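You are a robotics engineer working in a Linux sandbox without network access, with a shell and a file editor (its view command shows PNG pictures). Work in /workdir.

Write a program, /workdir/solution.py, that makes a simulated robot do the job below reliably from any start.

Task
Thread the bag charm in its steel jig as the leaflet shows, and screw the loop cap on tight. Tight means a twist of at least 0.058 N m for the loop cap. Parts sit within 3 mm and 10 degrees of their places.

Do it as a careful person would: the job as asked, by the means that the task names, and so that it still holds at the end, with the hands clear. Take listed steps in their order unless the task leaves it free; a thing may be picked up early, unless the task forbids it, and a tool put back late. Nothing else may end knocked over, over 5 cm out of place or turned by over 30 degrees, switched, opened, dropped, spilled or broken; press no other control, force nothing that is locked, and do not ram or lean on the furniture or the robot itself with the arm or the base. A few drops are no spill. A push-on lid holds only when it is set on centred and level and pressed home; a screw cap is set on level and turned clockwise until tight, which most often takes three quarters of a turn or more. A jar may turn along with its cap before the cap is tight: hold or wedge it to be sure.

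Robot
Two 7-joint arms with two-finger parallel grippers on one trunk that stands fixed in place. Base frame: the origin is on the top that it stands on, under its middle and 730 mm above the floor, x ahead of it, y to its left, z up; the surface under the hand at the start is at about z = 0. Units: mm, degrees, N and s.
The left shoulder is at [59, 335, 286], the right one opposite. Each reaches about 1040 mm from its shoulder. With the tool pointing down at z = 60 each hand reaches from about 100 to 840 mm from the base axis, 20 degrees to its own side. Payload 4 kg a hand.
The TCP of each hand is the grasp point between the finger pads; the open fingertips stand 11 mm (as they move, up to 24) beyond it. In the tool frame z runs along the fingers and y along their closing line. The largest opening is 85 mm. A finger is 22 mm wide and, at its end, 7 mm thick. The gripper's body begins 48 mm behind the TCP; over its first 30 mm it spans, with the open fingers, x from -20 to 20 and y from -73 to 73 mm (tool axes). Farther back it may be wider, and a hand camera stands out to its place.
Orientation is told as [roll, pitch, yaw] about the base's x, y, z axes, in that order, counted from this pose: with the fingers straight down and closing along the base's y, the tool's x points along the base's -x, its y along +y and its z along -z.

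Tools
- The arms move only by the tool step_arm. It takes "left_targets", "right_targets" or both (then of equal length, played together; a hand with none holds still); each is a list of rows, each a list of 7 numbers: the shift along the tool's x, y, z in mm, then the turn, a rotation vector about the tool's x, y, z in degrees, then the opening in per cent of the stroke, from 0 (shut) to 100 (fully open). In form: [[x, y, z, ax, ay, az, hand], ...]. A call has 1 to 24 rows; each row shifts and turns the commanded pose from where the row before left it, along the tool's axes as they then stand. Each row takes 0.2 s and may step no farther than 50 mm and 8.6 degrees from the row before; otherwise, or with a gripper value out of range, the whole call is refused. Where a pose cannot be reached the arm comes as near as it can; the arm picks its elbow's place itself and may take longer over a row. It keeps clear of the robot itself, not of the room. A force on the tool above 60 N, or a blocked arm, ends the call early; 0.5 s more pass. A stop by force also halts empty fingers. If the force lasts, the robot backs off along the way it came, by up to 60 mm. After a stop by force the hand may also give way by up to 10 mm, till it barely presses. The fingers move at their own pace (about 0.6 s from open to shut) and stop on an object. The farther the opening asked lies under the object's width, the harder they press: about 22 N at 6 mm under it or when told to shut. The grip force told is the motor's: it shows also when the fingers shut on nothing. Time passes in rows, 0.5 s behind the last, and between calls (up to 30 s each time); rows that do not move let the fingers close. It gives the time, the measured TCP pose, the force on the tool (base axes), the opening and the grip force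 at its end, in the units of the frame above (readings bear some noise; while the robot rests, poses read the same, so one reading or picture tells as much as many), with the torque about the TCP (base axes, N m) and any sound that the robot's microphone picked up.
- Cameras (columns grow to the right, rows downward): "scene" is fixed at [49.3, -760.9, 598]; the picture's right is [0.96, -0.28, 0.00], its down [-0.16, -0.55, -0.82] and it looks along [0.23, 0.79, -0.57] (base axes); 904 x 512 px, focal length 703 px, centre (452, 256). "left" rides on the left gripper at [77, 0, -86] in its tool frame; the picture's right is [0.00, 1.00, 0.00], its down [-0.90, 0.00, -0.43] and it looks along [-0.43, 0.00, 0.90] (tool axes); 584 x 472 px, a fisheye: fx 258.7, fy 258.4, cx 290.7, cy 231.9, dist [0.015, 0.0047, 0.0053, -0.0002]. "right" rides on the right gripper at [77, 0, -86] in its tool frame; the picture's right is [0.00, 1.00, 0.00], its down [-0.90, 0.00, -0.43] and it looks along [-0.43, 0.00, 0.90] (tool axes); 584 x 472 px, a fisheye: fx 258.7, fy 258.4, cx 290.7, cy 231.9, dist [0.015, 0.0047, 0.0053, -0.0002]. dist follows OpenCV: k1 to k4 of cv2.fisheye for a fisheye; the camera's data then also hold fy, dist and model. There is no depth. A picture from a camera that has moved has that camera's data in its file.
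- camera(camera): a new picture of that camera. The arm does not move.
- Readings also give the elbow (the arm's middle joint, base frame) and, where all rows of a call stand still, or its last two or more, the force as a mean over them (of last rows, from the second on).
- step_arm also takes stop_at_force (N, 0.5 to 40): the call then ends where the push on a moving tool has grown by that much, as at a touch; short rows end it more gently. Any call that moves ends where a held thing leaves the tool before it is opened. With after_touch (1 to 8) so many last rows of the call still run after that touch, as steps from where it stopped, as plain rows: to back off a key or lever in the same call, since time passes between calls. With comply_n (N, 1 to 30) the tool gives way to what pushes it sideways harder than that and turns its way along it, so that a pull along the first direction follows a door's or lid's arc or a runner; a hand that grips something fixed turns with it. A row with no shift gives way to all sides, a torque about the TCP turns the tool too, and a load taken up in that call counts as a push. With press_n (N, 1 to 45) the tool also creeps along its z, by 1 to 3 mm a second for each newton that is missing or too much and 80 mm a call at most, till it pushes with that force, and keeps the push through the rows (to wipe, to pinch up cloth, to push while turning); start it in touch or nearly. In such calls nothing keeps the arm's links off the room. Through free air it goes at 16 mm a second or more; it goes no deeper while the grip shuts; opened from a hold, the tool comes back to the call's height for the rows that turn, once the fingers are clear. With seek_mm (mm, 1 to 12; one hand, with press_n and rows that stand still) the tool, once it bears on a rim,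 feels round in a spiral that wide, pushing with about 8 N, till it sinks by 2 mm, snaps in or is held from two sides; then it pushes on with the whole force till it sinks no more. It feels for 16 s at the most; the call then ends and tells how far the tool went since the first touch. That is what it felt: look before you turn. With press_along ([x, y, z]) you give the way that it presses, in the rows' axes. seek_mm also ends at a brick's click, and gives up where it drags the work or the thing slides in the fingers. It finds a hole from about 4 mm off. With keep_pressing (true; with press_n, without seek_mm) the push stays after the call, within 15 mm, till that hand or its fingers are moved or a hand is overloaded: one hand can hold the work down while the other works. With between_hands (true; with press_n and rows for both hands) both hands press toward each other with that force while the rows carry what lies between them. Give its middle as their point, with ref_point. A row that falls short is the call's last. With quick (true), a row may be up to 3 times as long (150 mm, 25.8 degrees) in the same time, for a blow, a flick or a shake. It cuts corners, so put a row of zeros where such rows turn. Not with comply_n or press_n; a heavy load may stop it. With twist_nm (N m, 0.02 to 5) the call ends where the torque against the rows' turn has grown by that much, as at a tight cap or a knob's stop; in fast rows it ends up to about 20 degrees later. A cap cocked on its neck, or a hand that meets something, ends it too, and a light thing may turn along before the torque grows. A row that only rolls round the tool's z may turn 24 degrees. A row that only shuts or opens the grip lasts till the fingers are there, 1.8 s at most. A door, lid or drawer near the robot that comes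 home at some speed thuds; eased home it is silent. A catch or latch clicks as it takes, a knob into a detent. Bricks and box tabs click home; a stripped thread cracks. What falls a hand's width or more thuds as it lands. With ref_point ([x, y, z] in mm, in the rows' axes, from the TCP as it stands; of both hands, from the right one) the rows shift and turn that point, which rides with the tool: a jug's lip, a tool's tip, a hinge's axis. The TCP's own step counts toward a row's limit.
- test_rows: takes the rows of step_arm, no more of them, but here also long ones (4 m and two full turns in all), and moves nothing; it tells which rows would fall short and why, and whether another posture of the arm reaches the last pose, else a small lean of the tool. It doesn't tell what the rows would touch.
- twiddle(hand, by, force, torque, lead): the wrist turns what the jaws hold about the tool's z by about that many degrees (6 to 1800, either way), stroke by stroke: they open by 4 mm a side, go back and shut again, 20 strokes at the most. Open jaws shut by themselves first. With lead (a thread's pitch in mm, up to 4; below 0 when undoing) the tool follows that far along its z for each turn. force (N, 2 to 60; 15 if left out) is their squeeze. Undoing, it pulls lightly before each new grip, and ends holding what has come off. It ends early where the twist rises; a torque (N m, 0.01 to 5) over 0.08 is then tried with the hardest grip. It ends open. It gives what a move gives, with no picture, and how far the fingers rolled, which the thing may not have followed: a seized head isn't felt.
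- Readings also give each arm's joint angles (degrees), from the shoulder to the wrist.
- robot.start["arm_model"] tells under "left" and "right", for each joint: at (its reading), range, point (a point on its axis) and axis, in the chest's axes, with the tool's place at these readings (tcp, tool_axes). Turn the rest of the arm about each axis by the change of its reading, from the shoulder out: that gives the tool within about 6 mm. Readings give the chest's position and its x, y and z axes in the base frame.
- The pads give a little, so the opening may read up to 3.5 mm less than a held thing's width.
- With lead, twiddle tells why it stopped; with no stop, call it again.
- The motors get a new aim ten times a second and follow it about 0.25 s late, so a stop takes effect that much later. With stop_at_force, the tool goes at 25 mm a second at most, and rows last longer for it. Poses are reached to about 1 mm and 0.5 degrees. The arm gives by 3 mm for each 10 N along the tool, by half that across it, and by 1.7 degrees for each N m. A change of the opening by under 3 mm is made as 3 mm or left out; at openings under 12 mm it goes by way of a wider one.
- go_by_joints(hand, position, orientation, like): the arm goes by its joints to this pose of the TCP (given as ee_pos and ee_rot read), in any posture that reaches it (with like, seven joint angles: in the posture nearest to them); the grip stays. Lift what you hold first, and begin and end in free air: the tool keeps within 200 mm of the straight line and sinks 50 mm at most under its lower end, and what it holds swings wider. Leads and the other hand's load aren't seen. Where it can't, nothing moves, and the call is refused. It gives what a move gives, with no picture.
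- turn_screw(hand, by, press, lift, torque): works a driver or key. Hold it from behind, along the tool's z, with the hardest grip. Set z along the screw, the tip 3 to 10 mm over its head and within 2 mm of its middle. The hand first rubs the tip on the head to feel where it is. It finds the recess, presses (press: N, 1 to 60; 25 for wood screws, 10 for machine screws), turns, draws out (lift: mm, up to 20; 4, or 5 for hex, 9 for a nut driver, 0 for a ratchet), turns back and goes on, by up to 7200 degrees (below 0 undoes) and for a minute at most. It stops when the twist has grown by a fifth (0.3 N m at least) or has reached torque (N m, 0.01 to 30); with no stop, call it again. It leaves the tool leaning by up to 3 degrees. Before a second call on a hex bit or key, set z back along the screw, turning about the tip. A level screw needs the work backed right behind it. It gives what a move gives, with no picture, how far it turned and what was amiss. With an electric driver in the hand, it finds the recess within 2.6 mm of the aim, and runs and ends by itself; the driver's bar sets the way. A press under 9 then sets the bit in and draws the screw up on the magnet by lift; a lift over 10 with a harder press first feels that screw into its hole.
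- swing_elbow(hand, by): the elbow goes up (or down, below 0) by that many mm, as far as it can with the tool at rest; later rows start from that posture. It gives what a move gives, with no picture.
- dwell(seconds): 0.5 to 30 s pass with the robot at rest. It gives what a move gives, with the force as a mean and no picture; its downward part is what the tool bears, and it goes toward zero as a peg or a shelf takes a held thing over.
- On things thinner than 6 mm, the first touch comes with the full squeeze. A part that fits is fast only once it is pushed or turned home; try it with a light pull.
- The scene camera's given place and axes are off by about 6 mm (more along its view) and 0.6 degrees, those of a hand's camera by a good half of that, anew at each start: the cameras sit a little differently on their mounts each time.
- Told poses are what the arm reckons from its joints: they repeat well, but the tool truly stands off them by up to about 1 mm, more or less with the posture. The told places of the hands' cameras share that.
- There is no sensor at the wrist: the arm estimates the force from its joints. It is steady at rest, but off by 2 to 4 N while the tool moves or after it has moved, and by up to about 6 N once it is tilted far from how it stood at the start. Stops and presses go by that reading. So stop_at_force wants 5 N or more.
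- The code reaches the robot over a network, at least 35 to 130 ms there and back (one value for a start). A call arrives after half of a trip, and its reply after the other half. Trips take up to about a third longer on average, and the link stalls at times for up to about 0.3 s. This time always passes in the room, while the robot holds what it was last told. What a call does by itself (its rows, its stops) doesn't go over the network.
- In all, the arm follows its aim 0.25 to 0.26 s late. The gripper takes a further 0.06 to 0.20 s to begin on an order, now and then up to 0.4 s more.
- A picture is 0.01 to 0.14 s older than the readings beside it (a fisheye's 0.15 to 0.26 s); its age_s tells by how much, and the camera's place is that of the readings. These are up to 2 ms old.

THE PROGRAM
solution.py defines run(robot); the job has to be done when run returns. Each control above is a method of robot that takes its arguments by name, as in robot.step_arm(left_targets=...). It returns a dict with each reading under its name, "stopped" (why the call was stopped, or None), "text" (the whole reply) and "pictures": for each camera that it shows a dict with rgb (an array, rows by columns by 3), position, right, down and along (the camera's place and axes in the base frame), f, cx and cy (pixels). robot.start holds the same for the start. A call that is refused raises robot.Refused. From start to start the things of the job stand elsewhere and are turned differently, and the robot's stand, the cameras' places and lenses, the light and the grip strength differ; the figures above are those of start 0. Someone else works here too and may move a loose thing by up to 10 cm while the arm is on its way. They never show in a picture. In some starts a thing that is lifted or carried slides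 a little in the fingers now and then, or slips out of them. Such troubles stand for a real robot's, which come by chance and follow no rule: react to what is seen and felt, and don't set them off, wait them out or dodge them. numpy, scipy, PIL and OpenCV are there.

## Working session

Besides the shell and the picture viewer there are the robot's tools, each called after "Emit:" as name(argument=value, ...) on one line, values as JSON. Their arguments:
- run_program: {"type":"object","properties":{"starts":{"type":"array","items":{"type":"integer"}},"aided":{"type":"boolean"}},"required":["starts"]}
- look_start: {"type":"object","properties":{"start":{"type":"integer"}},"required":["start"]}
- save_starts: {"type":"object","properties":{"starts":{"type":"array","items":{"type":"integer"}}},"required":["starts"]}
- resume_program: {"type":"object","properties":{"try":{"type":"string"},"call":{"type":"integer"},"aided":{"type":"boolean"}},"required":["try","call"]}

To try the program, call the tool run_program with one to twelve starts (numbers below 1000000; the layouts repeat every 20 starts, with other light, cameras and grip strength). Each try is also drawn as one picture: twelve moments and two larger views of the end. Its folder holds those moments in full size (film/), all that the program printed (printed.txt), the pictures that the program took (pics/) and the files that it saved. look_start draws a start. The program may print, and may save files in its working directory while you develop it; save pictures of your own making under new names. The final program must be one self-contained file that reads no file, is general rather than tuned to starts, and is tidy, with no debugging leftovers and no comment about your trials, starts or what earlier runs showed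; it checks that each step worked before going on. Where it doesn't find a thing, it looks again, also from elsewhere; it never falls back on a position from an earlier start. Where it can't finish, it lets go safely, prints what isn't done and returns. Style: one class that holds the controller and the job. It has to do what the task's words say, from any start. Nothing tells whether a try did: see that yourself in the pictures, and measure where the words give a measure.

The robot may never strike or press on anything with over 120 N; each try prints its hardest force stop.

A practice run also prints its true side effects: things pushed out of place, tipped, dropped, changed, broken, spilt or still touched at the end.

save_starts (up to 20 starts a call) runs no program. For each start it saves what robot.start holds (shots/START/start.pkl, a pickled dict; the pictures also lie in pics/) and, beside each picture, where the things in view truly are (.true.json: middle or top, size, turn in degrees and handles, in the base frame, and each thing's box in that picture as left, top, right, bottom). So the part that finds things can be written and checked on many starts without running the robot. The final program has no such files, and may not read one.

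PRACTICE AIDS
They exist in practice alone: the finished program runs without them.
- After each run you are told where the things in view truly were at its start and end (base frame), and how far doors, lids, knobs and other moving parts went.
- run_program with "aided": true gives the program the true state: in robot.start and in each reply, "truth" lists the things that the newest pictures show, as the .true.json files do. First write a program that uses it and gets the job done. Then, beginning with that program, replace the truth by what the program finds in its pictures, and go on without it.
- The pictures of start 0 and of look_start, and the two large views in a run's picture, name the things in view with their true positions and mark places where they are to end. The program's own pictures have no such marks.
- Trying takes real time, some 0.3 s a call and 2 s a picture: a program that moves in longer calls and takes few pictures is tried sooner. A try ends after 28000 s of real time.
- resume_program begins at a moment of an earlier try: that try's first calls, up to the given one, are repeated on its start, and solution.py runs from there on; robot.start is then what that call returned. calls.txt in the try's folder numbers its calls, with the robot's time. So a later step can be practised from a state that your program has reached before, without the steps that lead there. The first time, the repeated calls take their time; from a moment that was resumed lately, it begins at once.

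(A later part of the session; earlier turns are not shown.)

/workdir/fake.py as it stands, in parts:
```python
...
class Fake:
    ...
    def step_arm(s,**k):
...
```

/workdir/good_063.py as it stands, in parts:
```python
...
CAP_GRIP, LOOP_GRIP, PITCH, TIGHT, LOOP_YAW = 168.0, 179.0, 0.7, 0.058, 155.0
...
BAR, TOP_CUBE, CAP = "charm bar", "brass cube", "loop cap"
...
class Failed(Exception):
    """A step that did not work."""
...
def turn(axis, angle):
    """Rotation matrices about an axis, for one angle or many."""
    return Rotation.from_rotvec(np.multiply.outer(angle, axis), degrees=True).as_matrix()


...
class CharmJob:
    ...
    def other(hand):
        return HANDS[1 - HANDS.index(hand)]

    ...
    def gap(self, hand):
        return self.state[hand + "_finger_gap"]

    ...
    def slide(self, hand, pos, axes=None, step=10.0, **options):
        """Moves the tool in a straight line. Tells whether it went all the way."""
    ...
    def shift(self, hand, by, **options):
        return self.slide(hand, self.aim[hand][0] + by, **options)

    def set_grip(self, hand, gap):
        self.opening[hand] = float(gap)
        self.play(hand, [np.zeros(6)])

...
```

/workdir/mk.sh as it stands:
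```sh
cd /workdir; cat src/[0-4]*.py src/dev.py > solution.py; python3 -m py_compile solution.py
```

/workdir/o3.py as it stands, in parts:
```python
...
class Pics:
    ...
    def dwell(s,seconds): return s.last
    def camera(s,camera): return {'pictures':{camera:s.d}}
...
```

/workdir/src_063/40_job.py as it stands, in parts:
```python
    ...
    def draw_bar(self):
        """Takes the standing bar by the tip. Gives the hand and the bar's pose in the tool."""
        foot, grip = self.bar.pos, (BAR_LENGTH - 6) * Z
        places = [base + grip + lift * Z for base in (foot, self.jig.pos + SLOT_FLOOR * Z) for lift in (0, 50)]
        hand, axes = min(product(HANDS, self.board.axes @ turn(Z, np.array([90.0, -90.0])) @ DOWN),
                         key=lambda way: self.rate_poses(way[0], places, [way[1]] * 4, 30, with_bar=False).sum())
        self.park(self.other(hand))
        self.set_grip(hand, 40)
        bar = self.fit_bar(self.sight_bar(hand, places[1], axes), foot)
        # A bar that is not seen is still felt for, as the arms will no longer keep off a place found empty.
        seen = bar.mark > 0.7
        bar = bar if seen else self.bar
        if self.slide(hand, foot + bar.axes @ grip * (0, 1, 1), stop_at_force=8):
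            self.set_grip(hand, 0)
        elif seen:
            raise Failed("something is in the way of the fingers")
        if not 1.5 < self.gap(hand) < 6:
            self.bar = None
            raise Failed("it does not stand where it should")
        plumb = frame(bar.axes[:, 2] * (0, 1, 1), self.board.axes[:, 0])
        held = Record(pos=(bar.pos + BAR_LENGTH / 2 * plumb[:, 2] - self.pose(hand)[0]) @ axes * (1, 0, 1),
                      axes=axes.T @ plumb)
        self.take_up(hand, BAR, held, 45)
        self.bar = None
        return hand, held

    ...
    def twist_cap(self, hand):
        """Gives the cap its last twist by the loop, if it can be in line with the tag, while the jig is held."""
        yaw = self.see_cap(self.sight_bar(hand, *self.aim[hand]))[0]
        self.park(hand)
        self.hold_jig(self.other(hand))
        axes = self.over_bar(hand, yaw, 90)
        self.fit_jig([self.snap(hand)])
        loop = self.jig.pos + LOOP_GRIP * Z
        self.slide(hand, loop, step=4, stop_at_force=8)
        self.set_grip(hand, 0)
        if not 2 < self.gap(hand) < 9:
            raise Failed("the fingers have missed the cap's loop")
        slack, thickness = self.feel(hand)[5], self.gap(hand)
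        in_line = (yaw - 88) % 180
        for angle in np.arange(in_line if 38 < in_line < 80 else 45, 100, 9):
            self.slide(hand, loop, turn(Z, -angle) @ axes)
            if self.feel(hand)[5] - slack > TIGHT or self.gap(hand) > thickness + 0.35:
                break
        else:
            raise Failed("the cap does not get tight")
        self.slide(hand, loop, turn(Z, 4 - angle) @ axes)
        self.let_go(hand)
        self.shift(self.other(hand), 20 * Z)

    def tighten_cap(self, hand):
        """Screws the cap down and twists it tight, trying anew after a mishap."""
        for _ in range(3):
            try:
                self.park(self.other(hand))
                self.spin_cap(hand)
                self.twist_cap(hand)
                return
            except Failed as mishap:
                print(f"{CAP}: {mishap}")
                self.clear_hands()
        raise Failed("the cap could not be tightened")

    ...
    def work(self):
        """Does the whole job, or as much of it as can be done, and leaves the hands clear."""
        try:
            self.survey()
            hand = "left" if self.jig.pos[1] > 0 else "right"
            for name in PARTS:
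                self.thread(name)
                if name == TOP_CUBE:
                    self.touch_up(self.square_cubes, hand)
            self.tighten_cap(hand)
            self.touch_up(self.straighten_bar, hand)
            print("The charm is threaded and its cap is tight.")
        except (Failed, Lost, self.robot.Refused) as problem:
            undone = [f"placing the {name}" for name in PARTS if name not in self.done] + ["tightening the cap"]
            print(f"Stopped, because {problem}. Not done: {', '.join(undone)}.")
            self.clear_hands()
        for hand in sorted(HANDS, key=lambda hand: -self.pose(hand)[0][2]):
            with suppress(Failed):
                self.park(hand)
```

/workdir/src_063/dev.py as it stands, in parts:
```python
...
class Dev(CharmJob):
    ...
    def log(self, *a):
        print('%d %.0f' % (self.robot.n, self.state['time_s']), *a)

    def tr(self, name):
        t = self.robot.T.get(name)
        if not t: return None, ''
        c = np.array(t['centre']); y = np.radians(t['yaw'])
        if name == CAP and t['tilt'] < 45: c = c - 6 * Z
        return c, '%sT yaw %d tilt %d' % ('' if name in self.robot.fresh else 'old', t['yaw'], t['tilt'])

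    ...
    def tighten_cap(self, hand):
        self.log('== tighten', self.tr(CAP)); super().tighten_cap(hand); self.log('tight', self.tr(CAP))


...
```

View /workdir/v.png

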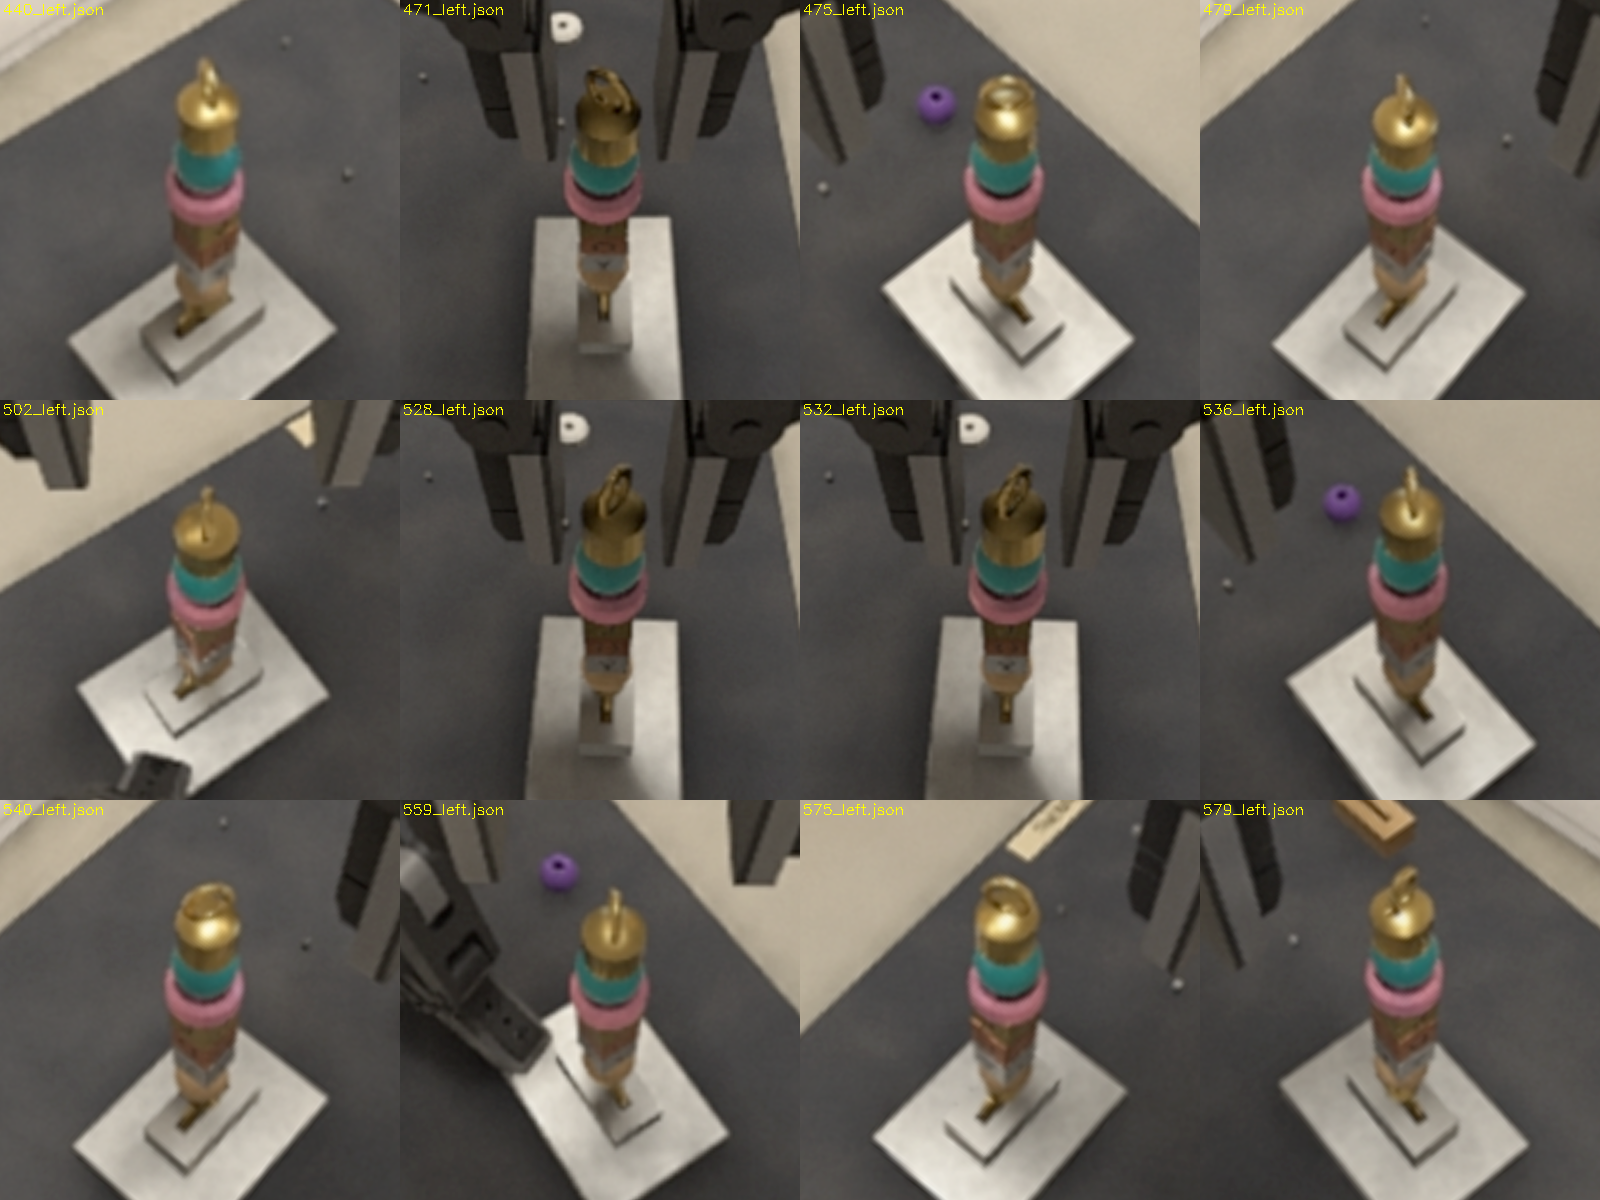

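```bash
cd /workdir && cat > solution.py <<'E'
import numpy as np
def run(robot):
    h='left'
    def feel(t=2.0):
        r=robot.dwell(seconds=t); return r[h+'_ft_torque'][2], r[h+'_finger_gap'], r[h+'_grasp_force']
    def go(rows):
        r=robot.step_arm(**{h+'_targets':rows})
        extra=[l for l in r['text'].splitlines() if not l.startswith(('left','right','chest','time'))]
        if r['stopped'] or r.get('heard'): print('   !',r['stopped'],r.get('heard'))
        return r
    def truth():
        r=robot.camera(camera=h); T={t['name']:t for t in r.get('truth') or []}
        return [(n[:3],T[n]['yaw'],T[n]['centre']) for n in ('loop cap','charm bar','beading jig') if n in T], r[h+'_ee_rot'] if h+'_ee_rot' in r else ''
    print('shut',feel(),feel())
    go([[0,0,0,0,0,0,20]]); print('open',feel(),feel(),truth())
    for k,a in enumerate([15]*12):
        go([[0,0,0,0,0,0,0]]); s=feel()
        go([[0,0,0,0,0,a/3,0]]*3); l=feel(1.5); l2=feel(1.5)
        go([[0,0,0,0,0,0,20]]); o=feel(1.5); o2=feel(1.5)
        print((k+1)*15,'shut',s,'load',l,l2[0],'open',o[0],o2[0],'D %.3f'%((l[0]+l2[0]-o[0]-o2[0])/2),truth())
E
```

```text
(no output)
```

Emit:
resume_program(try="063_start191", call=452, aided=true)

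```text
start 191: the program ran to its end; ended at 1265 s after 114 calls; force stops 0; side effects: charm jig is still touched; charm loop is still touched; picture: runs/064_start191/film.png
truly, at the start (base frame, mm): charm bar middle [378.0, 166.0, 72.0], turned -90.0 degrees; wooden bead middle [365.0, -79.0, 17.0], turned -83.0 degrees; aluminium cube middle [112.0, 171.0, 7.0], turned -143.0 degrees; copper cube middle [275.0, 210.0, 16.0], turned -94.0 degrees; brass cube middle [360.0, 79.0, 16.0], turned 172.0 degrees; pink bead middle [387.0, 33.0, 14.0], turned -140.0 degrees; teal bead middle [362.0, -35.0, 17.0], turned 57.0 degrees; loop cap middle [174.0, 146.0, 7.0], turned -117.0 degrees; leaflet middle [549.0, 33.0, 133.0], turned -85.0 degrees; white bead middle [306.0, -114.0, 14.0], turned -90.0 degrees; beading jig middle [286.0, 41.0, 23.0], turned -90.0 degrees; purple bead middle [244.0, -54.0, 17.0], turned -90.0 degrees; black work board middle [306.0, 41.0, 12.0], turned -90.0 degrees
truly, at the end (base frame, mm): charm bar middle [295.0, 44.0, 84.0], turned -107.0 degrees; wooden bead middle [295.0, 45.0, 65.0], turned 44.0 degrees; aluminium cube middle [295.0, 43.0, 80.0], turned 162.0 degrees; copper cube middle [295.0, 43.0, 94.0], turned 162.0 degrees; brass cube middle [295.0, 43.0, 108.0], turned -18.0 degrees; pink bead middle [295.0, 42.0, 120.0], turned -133.0 degrees; teal bead middle [295.0, 42.0, 132.0], turned 121.0 degrees; loop cap middle [294.0, 42.0, 153.0], turned 158.0 degrees; beading jig middle [295.0, 45.0, 23.0], turned -105.0 degrees; black work board middle [306.0, 41.0, 12.0], turned -90.0 degrees; purple bead middle [244.0, -54.0, 17.0], turned -90.0 degrees; white bead middle [306.0, -114.0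, 14.0], turned -90.0 degrees; leaflet middle [549.0, 33.0, 133.0], turned -85.0 degrees; blue cloth middle [401.0, -419.0, 16.0], its own corners [[448.0, -519.0, 5.0], [396.0, -422.0, 1.0], [310.0, -308.0, 1.0], [468.0, -438.0, 1.0]], 26% lying open
[('loo', -35.0, [285.0, 40.0, 153.0]), ('cha', -89.0, [285.0, 40.0, 84.0]), ('bea', -90.0, [285.0, 41.0, 23.0])], '')
15 shut (0.06, 4.1, 41.5) load (0.07, 4.1, 41.2) 0.07 open 0.02 0.01 D 0.055 ([('loo', -48.0, [285.0, 40.0, 153.0]), ('cha', -92.0, [285.0, 40.0, 84.0]), ('bea', -91.0, [285.0, 41.0, 23.0])], '')
30 shut (0.05, 4.1, 41.5) load (0.05, 4.1, 41.9) 0.04 open -0.02 -0.03 D 0.070 ([('loo', -63.0, [285.0, 40.0, 153.0]), ('cha', -92.0, [285.0, 40.0, 84.0]), ('bea', -91.0, [285.0, 41.0, 23.0])], '')
45 shut (0.04, 4.1, 40.9) load (0.12, 4.1, 40.6) 0.09 open 0.02 0.04 D 0.075 ([('loo', -78.0, [285.0, 40.0, 153.0]), ('cha', -93.0, [285.0, 40.0, 84.0]), ('bea', -91.0, [285.0, 41.0, 23.0])], '')
60 shut (0.08, 4.1, 41.1) load (0.17, 4.1, 40.7) 0.14 open 0.02 0.02 D 0.135 ([('loo', -92.0, [285.0, 41.0, 153.0]), ('cha', -93.0, [285.0, 41.0, 84.0]), ('bea', -91.0, [285.0, 41.0, 23.0])], '')
75 shut (0.04, 4.1, 41.7) load (0.07, 4.1, 41.1) 0.03 open -0.07 -0.07 D 0.120 ([('loo', -107.0, [285.0, 41.0, 153.0]), ('cha', -93.0, [285.0, 41.0, 84.0]), ('bea', -92.0, [285.0, 41.0, 23.0])], '')
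90 shut (0.01, 4.1, 41.4) load (0.17, 4.4, 41.4) 0.12 open -0.03 -0.03 D 0.175 ([('loo', -122.0, [285.0, 41.0, 153.0]), ('cha', -93.0, [285.0, 41.0, 84.0]), ('bea', -92.0, [285.0, 41.0, 23.0])], '')
105 shut (0.06, 4.1, 41.1) load (0.16, 4.4, 41.6) 0.1 open -0.12 -0.13 D 0.255 ([('loo', -136.0, [285.0, 41.0, 153.0]), ('cha', -94.0, [285.0, 41.0, 84.0]), ('bea', -92.0, [285.0, 41.0, 23.0])], '')
120 shut (0.0, 4.1, 41.5) load (0.29, 4.4, 41.4) 0.21 open 0.02 0.02 D 0.230 ([('loo', -151.0, [286.0, 41.0, 153.0]), ('cha', -94.0, [286.0, 41.0, 84.0]), ('bea', -93.0, [286.0, 41.0, 23.0])], '')
135 shut (0.15, 4.1, 40.7) load (0.23, 4.8, 41.9) 0.19 open -0.15 -0.14 D 0.355 ([('loo', -164.0, [286.0, 41.0, 153.0]), ('cha', -95.0, [286.0, 41.0, 84.0]), ('bea', -93.0, [286.0, 42.0, 23.0])], '')
150 shut (0.08, 4.4, 41.3) load (0.34, 5.4, 42.5) 0.33 open -0.03 -0.03 D 0.365 ([('loo', -175.0, [288.0, 43.0, 153.0]), ('cha', -98.0, [288.0, 43.0, 84.0]), ('bea', -96.0, [288.0, 43.0, 23.0])], '')
165 shut (0.26, 4.4, 41.2) load (0.39, 5.4, 42.4) 0.39 open -0.01 -0.01 D 0.400 ([('loo', 170.0, [292.0, 45.0, 153.0]), ('cha', -102.0, [292.0, 45.0, 84.0]), ('bea', -101.0, [292.0, 44.0, 23.0])], '')
180 shut (0.31, 4.4, 41.5) load (0.28, 6.1, 43.6) 0.26 open -0.07 -0.08 D 0.345 ([('loo', 158.0, [294.0, 42.0, 153.0]), ('cha', -107.0, [295.0, 44.0, 84.0]), ('bea', -105.0, [295.0, 45.0, 23.0])], '')
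```

```bash
cd /workdir && head -3 runs/064_start191/printed.txt | cut -c1-200 && python3 - <<'E'
p='src/40_job.py'; s=open(p).read()
def sub(a,b):
    global s
    assert s.count(a)==1,a
    s=s.replace(a,b)
sub('''        """Gives the cap its last twist by the loop, if it can be in line with the tag, while the jig is held."""
''','''        """Turns the cap tight by its loop while the jig is held, if it can be so that the loop ends in line with the
        tag. Gives the twist that the cap has taken."""
''')
a=s.index('''        self.set_grip(hand, 0)
        if not 2 < self.gap(hand) < 9:''')
b=s.index('    def tighten_cap')
s=s[:a]+'''        in_line = (yaw - 88) % 180
        for angle in np.arange(in_line if 38 < in_line < 80 else 45, 100, 9):
            self.set_grip(hand, 0)
            if not 2 < self.gap(hand) < 9:
                raise Failed("the fingers have missed the cap's loop")
            self.slide(hand, loop, turn(Z, -angle) @ axes)
            # The torque reading's zero shifts whenever the arm moves, so it is taken by opening the fingers in place.
            loaded = self.feel(hand)[5]
            self.set_grip(hand, 18)
            twist = loaded - self.feel(hand)[5]
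            if twist > 1.3 * TIGHT:
                self.shift(hand, 35 * Z)
                self.shift(self.other(hand), 20 * Z)
                return twist
        raise Failed("the cap does not get tight")

'''+s[b:]
sub('''        """Screws the cap down and twists it tight, trying anew after a mishap."""''','''        """Screws the cap down and twists it tight, trying anew after a mishap. Gives the twist."""''')
sub('''                self.twist_cap(hand)
                return
''','''                return self.twist_cap(hand)
''')
sub('''            self.tighten_cap(hand)
''','''            twist = self.tighten_cap(hand)
''')
sub('''print("The charm is threaded and its cap is tight.")''','''print(f"The charm is threaded and its cap is tight: it has taken a twist of {twist:.2f} N m.")''')
open(p,'w').write(s)
p='src/dev.py'; s=open(p).read()
sub("self.log('== tighten', self.tr(CAP)); super().tighten_cap(hand); self.log('tight', self.tr(CAP))","self.log('== tighten', self.tr(CAP)); t = super().tighten_cap(hand); self.log('tight', t, self.tr(CAP)); return t")
open(p,'w').write(s)
E
cat src/[0-5]*.py > solution.py; python3 -m py_compile solution.py; python3 smoke.py; awk 'length>120' solution.py; diff good_063.py solution.py
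```

```text
shut (0.05, 4.1, 40.8) (0.05, 4.1, 41.2)
open (0.07, 16.7, 0.1) (0.08, 16.7, 0.0) ([('loo', -35.0, [285.0, 40.0, 153.0]), ('cha', -89.0, [285.0, 40.0, 84.0]), ('bea', -90.0, [285.0, 41.0, 23.0])], '')
15 shut (0.06, 4.1, 41.5) load (0.07, 4.1, 41.2) 0.07 open 0.02 0.01 D 0.055 ([('loo', -48.0, [285.0, 40.0, 153.0]), ('cha', -92.0, [285.0, 40.0, 84.0]), ('bea', -91.0, [285.0, 41.0, 23.0])], '')
unknown attrs set()
unknown names set()
survey [205.8   41.86   0.  ] [185.88  41.95   0.  ] [365.39  91.58   0.  ] 10
1593c1593,1594
<         """Gives the cap its last twist by the loop, if it can be in line with the tag, while the jig is held."""
---
>         """Turns the cap tight by its loop while the jig is held, if it can be so that the loop ends in line with the
>         tag. Gives the twist that the cap has taken."""
1601,1604d1601
<         self.set_grip(hand, 0)
<         if not 2 < self.gap(hand) < 9:
<             raise Failed("the fingers have missed the cap's loop")
<         slack, thickness = self.feel(hand)[5], self.gap(hand)
1606a1604,1606
>             self.set_grip(hand, 0)
>             if not 2 < self.gap(hand) < 9:
>                 raise Failed("the fingers have missed the cap's loop")
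1608,1614c1608,1616
<             if self.feel(hand)[5] - slack > TIGHT or self.gap(hand) > thickness + 0.35:
<                 break
<         else:
<             raise Failed("the cap does not get tight")
<         self.slide(hand, loop, turn(Z, 4 - angle) @ axes)
<         self.let_go(hand)
<         self.shift(self.other(hand), 20 * Z)
---
>             # The torque reading's zero shifts whenever the arm moves, so it is taken by opening the fingers in place.
>             loaded = self.feel(hand)[5]
>             self.set_grip(hand, 18)
>             twist = loaded - self.feel(hand)[5]
>             if twist > 1.3 * TIGHT:
>                 self.shift(hand, 35 * Z)
>                 self.shift(self.other(hand), 20 * Z)
>                 return twist
>         raise Failed("the cap does not get tight")
1617c1619
<         """Screws the cap down and twists it tight, trying anew after a mishap."""
---
>         """Screws the cap down and twists it tight, trying anew after a mishap. Gives the twist."""
1622,1623c1624
<                 self.twist_cap(hand)
<                 return
---
>                 return self.twist_cap(hand)
1663c1664
<             self.tighten_cap(hand)
---
>             twist = self.tighten_cap(hand)
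1665c1666
<             print("The charm is threaded and its cap is tight.")
---
>             print(f"The charm is threaded and its cap is tight: it has taken a twist of {twist:.2f} N m.")
```

Emit:
run_program(starts=[196,197,198,199,200,201,202,203,206,210,211,212])

```text
start 196: the program ran to its end; ended at 1043 s after 423 calls; force stops 0; side effects: none; picture: runs/065_start196/film.png
truly, at the start (base frame, mm): charm bar middle [328.0, 116.0, 72.0], turned -90.0 degrees; wooden bead middle [225.0, -275.0, 8.0], turned -145.0 degrees; aluminium cube middle [215.0, 244.0, 7.0], turned -165.0 degrees; copper cube middle [356.0, 165.0, 16.0], turned -39.0 degrees; brass cube middle [293.0, -145.0, 16.0], turned 2.0 degrees; pink bead middle [126.0, 207.0, 5.0], turned -73.0 degrees; teal bead middle [291.0, -242.0, 8.0], turned 32.0 degrees; loop cap middle [177.0, -213.0, 7.0], turned -149.0 degrees; leaflet middle [513.0, -39.0, 133.0], turned -90.0 degrees; black work board middle [256.0, -9.0, 12.0], turned -90.0 degrees; beading jig middle [236.0, -9.0, 23.0], turned -90.0 degrees; white bead middle [256.0, -164.0, 14.0], turned -90.0 degrees; blue cloth middle [351.0, -468.0, 16.0], its own corners [[398.0, -569.0, 5.0], [346.0, -472.0, 1.0], [260.0, -358.0, 1.0], [418.0, -488.0, 1.0]], 26% lying open; purple bead middle [194.0, -104.0, 17.0], turned -90.0 degrees
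truly, at the end (base frame, mm): charm bar middle [235.0, -9.0, 84.0], turned -92.0 degrees; wooden bead middle [235.0, -10.0, 65.0], turned -127.0 degrees; aluminium cube middle [235.0, -10.0, 80.0], turned -92.0 degrees; copper cube middle [235.0, -10.0, 94.0], turned -92.0 degrees; brass cube middle [235.0, -10.0, 108.0], turned -2.0 degrees; pink bead middle [235.0, -10.0, 120.0], turned -104.0 degrees; teal bead middle [235.0, -10.0, 132.0], turned -164.0 degrees; loop cap middle [235.0, -9.0, 153.0], turned -81.0 degrees
The charm is threaded and its cap is tight: it has taken a twist of 0.16 N m.

start 197: the program ran to its end; ended at 1161 s after 478 calls; force stops 0; side effects: none; picture: runs/065_start197/film.png
truly, at the start (base frame, mm): charm bar middle [378.0, 166.0, 72.0], turned -90.0 degrees; wooden bead middle [158.0, -184.0, 8.0], turned -137.0 degrees; aluminium cube middle [104.0, 146.0, 7.0], turned -85.0 degrees; copper cube middle [351.0, -56.0, 16.0], turned 99.0 degrees; brass cube middle [326.0, -235.0, 7.0], turned 159.0 degrees; pink bead middle [214.0, 28.0, 14.0], turned -141.0 degrees; teal bead middle [107.0, 107.0, 8.0], turned 88.0 degrees; loop cap middle [172.0, 124.0, 7.0], turned 174.0 degrees; leaflet middle [566.0, 27.0, 133.0], turned -91.0 degrees; white bead middle [306.0, -114.0, 14.0], turned -90.0 degrees; beading jig middle [286.0, 41.0, 23.0], turned -90.0 degrees; black work board middle [306.0, 41.0, 12.0], turned -90.0 degrees; purple bead middle [244.0, -54.0, 17.0], turned -90.0 degrees; blue cloth middle [401.0, -419.0, 16.0], its own corners [[448.0, -519.0, 5.0], [396.0, -422.0, 1.0], [310.0, -308.0, 1.0], [468.0, -438.0, 1.0]], 26% lying open
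truly, at the end (base frame, mm): charm bar middle [285.0, 42.0, 84.0], turned -92.0 degrees; wooden bead middle [285.0, 41.0, 65.0], turned 97.0 degrees; aluminium cube middle [285.0, 42.0, 80.0], turned -2.0 degrees; copper cube middle [285.0, 42.0, 94.0], turned 88.0 degrees; brass cube middle [285.0, 42.0, 108.0], turned 178.0 degrees; pink bead middle [285.0, 42.0, 120.0], turned 67.0 degrees; teal bead middle [285.0, 42.0, 132.0], turned 96.0 degrees; loop cap middle [285.0, 42.0, 153.0], turned -86.0 degrees
aluminium cube: it is not to be seen where it lay
The charm is threaded and its cap is tight: it has taken a twist of 0.22 N m.

start 198: the program ran to its end; ended at 991 s after 418 calls; force stops 0; side effects: none; picture: runs/065_start198/film.png
truly, at the start (base frame, mm): charm bar middle [328.0, 66.0, 72.0], turned -90.0 degrees; wooden bead middle [128.0, 62.0, 8.0], turned -48.0 degrees; aluminium cube middle [99.0, -29.0, 7.0], turned -59.0 degrees; copper cube middle [386.0, 190.0, 7.0], turned 55.0 degrees; brass cube middle [348.0, -53.0, 16.0], turned -38.0 degrees; pink bead middle [260.0, 8.0, 14.0], turned 37.0 degrees; teal bead middle [162.0, -91.0, 17.0], turned 117.0 degrees; loop cap middle [107.0, -181.0, 7.0], turned 60.0 degrees; leaflet middle [524.0, -80.0, 133.0], turned -92.0 degrees; white bead middle [256.0, -214.0, 14.0], turned -90.0 degrees; blue cloth middle [351.0, -518.0, 16.0], its own corners [[398.0, -619.0, 5.0], [346.0, -522.0, 1.0], [260.0, -408.0, 1.0], [418.0, -538.0, 1.0]], 26% lying open; black work board middle [256.0, -59.0, 12.0], turned -90.0 degrees; beading jig middle [236.0, -59.0, 23.0], turned -90.0 degrees; purple bead middle [194.0, -154.0, 17.0], turned -90.0 degrees
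truly, at the end (base frame, mm): charm bar middle [236.0, -59.0, 84.0], turned -92.0 degrees; wooden bead middle [236.0, -59.0, 65.0], turned -126.0 degrees; aluminium cube middle [236.0, -59.0, 80.0], turned 178.0 degrees; copper cube middle [236.0, -59.0, 94.0], turned -2.0 degrees; brass cube middle [236.0, -59.0, 108.0], turned -2.0 degrees; pink bead middle [236.0, -59.0, 120.0], turned -78.0 degrees; teal bead middle [236.0, -59.0, 132.0], turned -24.0 degrees; loop cap middle [236.0, -59.0, 153.0], turned -90.0 degrees
The charm is threaded and its cap is tight: it has taken a twist of 0.10 N m.

start 199: the program ran to its end; ended at 2554 s after 954 calls; force stops 0; side effects: none; picture: runs/065_start199/film.png
truly, at the start (base frame, mm): charm bar middle [378.0, 166.0, 72.0], turned -90.0 degrees; wooden bead middle [170.0, -50.0, 8.0], turned -173.0 degrees; aluminium cube middle [291.0, -83.0, 16.0], turned -91.0 degrees; copper cube middle [440.0, 121.0, 7.0], turned 173.0 degrees; brass cube middle [338.0, -105.0, 16.0], turned 150.0 degrees; pink bead middle [359.0, 328.0, 5.0], turned 18.0 degrees; teal bead middle [211.0, 209.0, 17.0], turned 160.0 degrees; loop cap middle [244.0, 110.0, 16.0], turned 49.0 degrees; leaflet middle [572.0, 59.0, 133.0], turned -88.0 degrees; white bead middle [306.0, -114.0, 14.0], turned -90.0 degrees; purple bead middle [244.0, -54.0, 17.0], turned -90.0 degrees; beading jig middle [286.0, 41.0, 23.0], turned -90.0 degrees; black work board middle [306.0, 41.0, 12.0], turned -90.0 degrees
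truly, at the end (base frame, mm): charm bar middle [285.0, 42.0, 84.0], turned 88.0 degrees; wooden bead middle [286.0, 42.0, 65.0], turned -95.0 degrees; aluminium cube middle [285.0, 41.0, 80.0], turned -1.0 degrees; copper cube middle [285.0, 42.0, 94.0], turned -91.0 degrees; brass cube middle [285.0, 42.0, 108.0], turned 178.0 degrees; pink bead middle [285.0, 42.0, 120.0], turned -159.0 degrees; teal bead middle [285.0, 42.0, 132.0], turned 19.0 degrees; loop cap middle [285.0, 42.0, 153.0], turned 95.0 degrees
charm bar: the part has slipped from the fingers
charm bar: it does not stand where it should
charm bar: the part has slipped from the fingers
charm bar: the part has slipped from the fingers
charm bar: something is in the way of the fingers
copper cube: the part has slipped from the fingers
copper cube: the part has slipped from the fingers
brass cube: it is not in its place
The charm is threaded and its cap is tight: it has taken a twist of 0.15 N m.

start 200: the program ran to its end; ended at 999 s after 423 calls; force stops 0; side effects: none; picture: runs/065_start200/film.png
truly, at the start (base frame, mm): charm bar middle [428.0, 116.0, 72.0], turned -90.0 degrees; wooden bead middle [361.0, -302.0, 8.0], turned -68.0 degrees; aluminium cube middle [227.0, 44.0, 7.0], turned -106.0 degrees; copper cube middle [184.0, 20.0, 7.0], turned -119.0 degrees; brass cube middle [168.0, -154.0, 7.0], turned -13.0 degrees; pink bead middle [413.0, 10.0, 14.0], turned -158.0 degrees; teal bead middle [202.0, -85.0, 8.0], turned -151.0 degrees; loop cap middle [294.0, 60.0, 16.0], turned 34.0 degrees; white bead middle [356.0, -164.0, 14.0], turned -90.0 degrees; purple bead middle [294.0, -104.0, 17.0], turned -90.0 degrees; leaflet middle [618.0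, -32.0, 133.0], turned -91.0 degrees; beading jig middle [336.0, -9.0, 23.0], turned -90.0 degrees; black work board middle [356.0, -9.0, 12.0], turned -90.0 degrees; blue cloth middle [451.0, -468.0, 16.0], its own corners [[498.0, -569.0, 5.0], [446.0, -472.0, 1.0], [360.0, -358.0, 1.0], [518.0, -488.0, 1.0]], 26% lying open
truly, at the end (base frame, mm): charm bar middle [336.0, -10.0, 84.0], turned -92.0 degrees; wooden bead middle [336.0, -9.0, 65.0], turned 49.0 degrees; aluminium cube middle [336.0, -10.0, 80.0], turned -2.0 degrees; copper cube middle [336.0, -10.0, 94.0], turned 88.0 degrees; brass cube middle [336.0, -10.0, 108.0], turned -2.0 degrees; pink bead middle [336.0, -10.0, 120.0], turned 69.0 degrees; teal bead middle [336.0, -10.0, 132.0], turned -163.0 degrees; loop cap middle [336.0, -10.0, 153.0], turned 91.0 degrees
The charm is threaded and its cap is tight: it has taken a twist of 0.18 N m.

start 201: the program ran to its end; ended at 8206 s after 2367 calls; force stops 0; side effects: none; picture: runs/065_start201/film.png
truly, at the start (base frame, mm): charm bar middle [328.0, 116.0, 72.0], turned -90.0 degrees; wooden bead middle [92.0, 93.0, 8.0], turned -48.0 degrees; aluminium cube middle [186.0, 227.0, 7.0], turned 134.0 degrees; copper cube middle [266.0, 168.0, 16.0], turned -124.0 degrees; brass cube middle [92.0, -27.0, 7.0], turned 78.0 degrees; pink bead middle [56.0, -226.0, 5.0], turned 33.0 degrees; teal bead middle [45.0, 117.0, 8.0], turned -112.0 degrees; loop cap middle [292.0, 69.0, 16.0], turned -68.0 degrees; leaflet middle [499.0, -6.0, 133.0], turned -90.0 degrees; beading jig middle [236.0, -9.0, 23.0], turned -90.0 degrees; black work board middle [256.0, -9.0, 12.0], turned -90.0 degrees; white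 bead middle [256.0, -164.0, 14.0], turned -90.0 degrees; purple bead middle [194.0, -104.0, 17.0], turned -90.0 degrees
truly, at the end (base frame, mm): charm bar middle [236.0, -9.0, 84.0], turned -90.0 degrees; wooden bead middle [235.0, -9.0, 65.0], turned -134.0 degrees; aluminium cube middle [236.0, -9.0, 80.0], turned 91.0 degrees; copper cube middle [236.0, -10.0, 94.0], turned -1.0 degrees; brass cube middle [236.0, -9.0, 108.0], turned -90.0 degrees; pink bead middle [-10.0, -327.0, 5.0], turned 68.0 degrees; teal bead middle [45.0, 117.0, 8.0], turned -112.0 degrees; loop cap middle [292.0, 69.0, 16.0], turned -68.0 degrees
wooden bead: it is not in its place
brass cube: it is not to be seen where it lay
pink bead: the part has slipped from the fingers
pink bead: there is no room for the fingers
pink bead: there is no room for the fingers
pink bead: there is no room for the fingers
pink bead: there is no room for the fingers
pink bead: there is no room for the fingers
pink bead: there is no room for the fingers
pink bead: there is no room for the fingers
pink bead: there is no room for the fingers
pink bead: there is no room for the fingers
pink bead: there is no room for the fingers
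pink bead: there is no room for the fingers
pink bead: there is no room for the fingers
pink bead: there is no room for the fingers
pink bead: there is no room for the fingers
pink bead: there is no room for the fingers
pink bead: there is no room for the fingers
pink bead: there is no room for the fingers
pink bead: there is no room for the fingers
pink bead: there is no room for the fingers
pink bead: there is no room for the fingers
pink bead: there is no room for the fingers
pink bead: there is no room for the fingers
pink bead: there is no room for the fingers
pink bead: there is no room for the fingers
pink bead: there is no room for the fingers
pink bead: there is no room for the fingers
pink bead: there is no room for the fingers
pink bead: there is no room for the fingers
pink bead: there is no room for the fingers
pink bead: there is no room for the fingers
pink bead: there is no room for the fingers
pink bead: there is no room for the fingers
pink bead: there is no room for the fingers
pink bead: there is no room for the fingers
pink bead: there is no room for the fingers
pink bead: there is no room for the fingers
pink bead: there is no room for the fingers
pink bead: there is no room for the fingers
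Stopped, because the pink bead could not be threaded. Not done: placing the pink bead, placing the teal bead, placing the loop cap, tightening the cap.

start 202: the program ran to its end; ended at 1216 s after 494 calls; force stops 0; side effects: none; picture: runs/065_start202/film.png
truly, at the start (base frame, mm): charm bar middle [378.0, 216.0, 72.0], turned -90.0 degrees; wooden bead middle [280.0, -140.0, 9.0], turned -177.0 degrees; aluminium cube middle [293.0, 353.0, 7.0], turned -4.0 degrees; copper cube middle [178.0, -59.0, 7.0], turned -75.0 degrees; brass cube middle [113.0, 96.0, 7.0], turned -15.0 degrees; pink bead middle [251.0, 373.0, 5.0], turned -9.0 degrees; teal bead middle [281.0, 268.0, 17.0], turned -80.0 degrees; loop cap middle [363.0, 100.0, 16.0], turned 104.0 degrees; leaflet middle [570.0, 65.0, 133.0], turned -88.0 degrees; beading jig middle [286.0, 91.0, 23.0], turned -90.0 degrees; white bead middle [306.0, -64.0, 14.0], turned -90.0 degrees; black work board middle [306.0, 91.0, 12.0], turned -90.0 degrees; purple bead middle [244.0, -4.0, 17.0], turned -90.0 degrees
truly, at the end (base frame, mm): charm bar middle [286.0, 92.0, 84.0], turned -92.0 degrees; wooden bead middle [286.0, 92.0, 65.0], turned -133.0 degrees; aluminium cube middle [286.0, 91.0, 80.0], turned -92.0 degrees; copper cube middle [286.0, 91.0, 94.0], turned -2.0 degrees; brass cube middle [286.0, 91.0, 108.0], turned -91.0 degrees; pink bead middle [286.0, 92.0, 120.0], turned -170.0 degrees; teal bead middle [286.0, 92.0, 132.0], turned -42.0 degrees; loop cap middle [286.0, 92.0, 153.0], turned 91.0 degrees
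teal bead: it is not to be seen where it lay
The charm is threaded and its cap is tight: it has taken a twist of 0.14 N m.

start 203: the program ran to its end; ended at 1059 s after 438 calls; force stops 0; side effects: none; picture: runs/065_start203/film.png
truly, at the start (base frame, mm): charm bar middle [428.0, 116.0, 72.0], turned -90.0 degrees; wooden bead middle [173.0, -9.0, 8.0], turned 91.0 degrees; aluminium cube middle [298.0, -209.0, 7.0], turned -114.0 degrees; copper cube middle [107.0, -132.0, 7.0], turned -104.0 degrees; brass cube middle [201.0, 71.0, 7.0], turned 153.0 degrees; pink bead middle [393.0, -193.0, 14.0], turned 89.0 degrees; teal bead middle [270.0, 229.0, 8.0], turned -62.0 degrees; loop cap middle [441.0, 63.0, 16.0], turned -165.0 degrees; leaflet middle [609.0, 8.0, 133.0], turned -96.0 degrees; white bead middle [356.0, -164.0, 14.0], turned -90.0 degrees; beading jig middle [336.0, -9.0, 23.0], turned -90.0 degrees; black work board middle [356.0, -9.0, 12.0], turned -90.0 degrees; purple bead middle [294.0, -104.0, 17.0], turned -90.0 degrees
truly, at the end (base frame, mm): charm bar middle [336.0, -10.0, 84.0], turned -92.0 degrees; wooden bead middle [336.0, -10.0, 65.0], turned 96.0 degrees; aluminium cube middle [336.0, -10.0, 80.0], turned -92.0 degrees; copper cube middle [336.0, -10.0, 94.0], turned 88.0 degrees; brass cube middle [336.0, -11.0, 108.0], turned 178.0 degrees; pink bead middle [336.0, -10.0, 120.0], turned 138.0 degrees; teal bead middle [336.0, -10.0, 132.0], turned -39.0 degrees; loop cap middle [336.0, -10.0, 153.0], turned -89.0 degrees
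The charm is threaded and its cap is tight: it has taken a twist of 0.12 N m.

start 206: the program ran to its end; ended at 1041 s after 431 calls; force stops 0; side effects: none; picture: runs/065_start206/film.png
truly, at the start (base frame, mm): charm bar middle [328.0, 166.0, 72.0], turned -90.0 degrees; wooden bead middle [329.0, 34.0, 17.0], turned -129.0 degrees; aluminium cube middle [67.0, -112.0, 7.0], turned -9.0 degrees; copper cube middle [220.0, 305.0, 7.0], turned -71.0 degrees; brass cube middle [78.0, 85.0, 7.0], turned -148.0 degrees; pink bead middle [347.0, 237.0, 10.0], turned -159.0 degrees; teal bead middle [276.0, -59.0, 17.0], turned -151.0 degrees; loop cap middle [324.0, -140.0, 16.0], turned 31.0 degrees; leaflet middle [509.0, 88.0, 133.0], turned -86.0 degrees; white bead middle [256.0, -114.0, 14.0], turned -90.0 degrees; black work board middle [256.0, 41.0, 12.0], turned -90.0 degrees; beading jig middle [236.0, 41.0, 23.0], turned -90.0 degrees; purple bead middle [194.0, -54.0, 17.0], turned -90.0 degrees; blue cloth middle [351.0, -419.0, 16.0], its own corners [[398.0, -519.0, 5.0], [346.0, -422.0, 1.0], [260.0, -308.0, 1.0], [418.0, -438.0, 1.0]], 26% lying open
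truly, at the end (base frame, mm): charm bar middle [236.0, 42.0, 84.0], turned -92.0 degrees; wooden bead middle [236.0, 41.0, 65.0], turned 96.0 degrees; aluminium cube middle [236.0, 42.0, 80.0], turned 178.0 degrees; copper cube middle [236.0, 42.0, 94.0], turned -92.0 degrees; brass cube middle [236.0, 42.0, 108.0], turned -92.0 degrees; pink bead middle [236.0, 42.0, 120.0], turned -79.0 degrees; teal bead middle [236.0, 42.0, 132.0], turned 33.0 degrees; loop cap middle [236.0, 42.0, 153.0], turned -89.0 degrees
The charm is threaded and its cap is tight: it has taken a twist of 0.12 N m.

start 210: the program ran to its end; ended at 1192 s after 503 calls; force stops 0; side effects: none; picture: runs/065_start210/film.png
truly, at the start (base frame, mm): charm bar middle [428.0, 166.0, 72.0], turned -90.0 degrees; wooden bead middle [452.0, 51.0, 17.0], turned 93.0 degrees; aluminium cube middle [215.0, 130.0, 7.0], turned -50.0 degrees; copper cube middle [244.0, -187.0, 7.0], turned -119.0 degrees; brass cube middle [424.0, -119.0, 16.0], turned -55.0 degrees; pink bead middle [414.0, -8.0, 14.0], turned 60.0 degrees; teal bead middle [374.0, 160.0, 17.0], turned -46.0 degrees; loop cap middle [260.0, 194.0, 16.0], turned -17.0 degrees; white bead middle [356.0, -114.0, 14.0], turned -90.0 degrees; purple bead middle [294.0, -54.0, 17.0], turned -90.0 degrees; beading jig middle [336.0, 41.0, 23.0], turned -90.0 degrees; black work board middle [356.0, 41.0, 12.0], turned -90.0 degrees; leaflet middle [605.0, 47.0, 133.0], turned -97.0 degrees
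truly, at the end (base frame, mm): charm bar middle [335.0, 42.0, 84.0], turned -92.0 degrees; wooden bead middle [335.0, 42.0, 65.0], turned 52.0 degrees; aluminium cube middle [336.0, 42.0, 80.0], turned 178.0 degrees; copper cube middle [335.0, 42.0, 94.0], turned -2.0 degrees; brass cube middle [336.0, 42.0, 108.0], turned -93.0 degrees; pink bead middle [336.0, 42.0, 120.0], turned -166.0 degrees; teal bead middle [336.0, 42.0, 132.0], turned 150.0 degrees; loop cap middle [335.0, 42.0, 153.0], turned -88.0 degrees
The charm is threaded and its cap is tight: it has taken a twist of 0.16 N m.

start 211: the program ran to its end; ended at 1338 s after 528 calls; force stops 0; side effects: none; picture: runs/065_start211/film.png
truly, at the start (base frame, mm): charm bar middle [378.0, 166.0, 72.0], turned -90.0 degrees; wooden bead middle [365.0, -79.0, 17.0], turned -83.0 degrees; aluminium cube middle [112.0, 171.0, 7.0], turned -143.0 degrees; copper cube middle [275.0, 210.0, 16.0], turned -94.0 degrees; brass cube middle [360.0, 79.0, 16.0], turned 172.0 degrees; pink bead middle [387.0, 33.0, 14.0], turned -140.0 degrees; teal bead middle [362.0, -35.0, 17.0], turned 57.0 degrees; loop cap middle [174.0, 146.0, 7.0], turned -117.0 degrees; leaflet middle [549.0, 33.0, 133.0], turned -85.0 degrees; beading jig middle [286.0, 41.0, 23.0], turned -90.0 degrees; white bead middle [306.0, -114.0, 14.0], turned -90.0 degrees; black work board middle [306.0, 41.0, 12.0], turned -90.0 degrees; purple bead middle [244.0, -54.0, 17.0], turned -90.0 degrees
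truly, at the end (base frame, mm): charm bar middle [286.0, 42.0, 84.0], turned -92.0 degrees; wooden bead middle [286.0, 43.0, 65.0], turned 60.0 degrees; aluminium cube middle [286.0, 41.0, 80.0], turned 88.0 degrees; copper cube middle [285.0, 42.0, 94.0], turned 88.0 degrees; brass cube middle [285.0, 42.0, 108.0], turned -2.0 degrees; pink bead middle [285.0, 42.0, 120.0], turned 133.0 degrees; teal bead middle [285.0, 42.0, 132.0], turned -142.0 degrees; loop cap middle [286.0, 42.0, 153.0], turned 93.0 degrees
pink bead: the part has slipped from the fingers
loop cap: the right arm was stopped on its way (stopped (right hand): the held thing left the tool; the commanded pose is now the measured one)
The charm is threaded and its cap is tight: it has taken a twist of 0.19 N m.

start 212: the program ran to its end; ended at 1021 s after 430 calls; force stops 0; side effects: none; picture: runs/065_start212/film.png
truly, at the start (base frame, mm): charm bar middle [328.0, 216.0, 72.0], turned -90.0 degrees; wooden bead middle [221.0, -150.0, 8.0], turned 11.0 degrees; aluminium cube middle [156.0, 116.0, 16.0], turned -170.0 degrees; copper cube middle [223.0, -97.0, 16.0], turned -98.0 degrees; brass cube middle [315.0, 18.0, 16.0], turned -179.0 degrees; pink bead middle [156.0, 215.0, 14.0], turned 16.0 degrees; teal bead middle [216.0, 246.0, 17.0], turned -56.0 degrees; loop cap middle [325.0, -115.0, 7.0], turned 12.0 degrees; leaflet middle [502.0, 134.0, 133.0], turned -96.0 degrees; beading jig middle [236.0, 91.0, 23.0], turned -90.0 degrees; black work board middle [256.0, 91.0, 12.0], turned -90.0 degrees; white bead middle [256.0, -64.0, 14.0], turned -90.0 degrees; purple bead middle [194.0, -4.0, 17.0], turned -90.0 degrees
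truly, at the end (base frame, mm): charm bar middle [236.0, 93.0, 84.0], turned -92.0 degrees; wooden bead middle [235.0, 93.0, 65.0], turned -109.0 degrees; aluminium cube middle [235.0, 93.0, 80.0], turned 178.0 degrees; copper cube middle [235.0, 93.0, 94.0], turned 178.0 degrees; brass cube middle [235.0, 93.0, 108.0], turned 88.0 degrees; pink bead middle [235.0, 92.0, 120.0], turned -23.0 degrees; teal bead middle [235.0, 93.0, 132.0], turned -30.0 degrees; loop cap middle [236.0, 93.0, 153.0], turned 135.0 degrees
The charm is threaded and its cap is tight: it has taken a twist of 0.09 N m.
```

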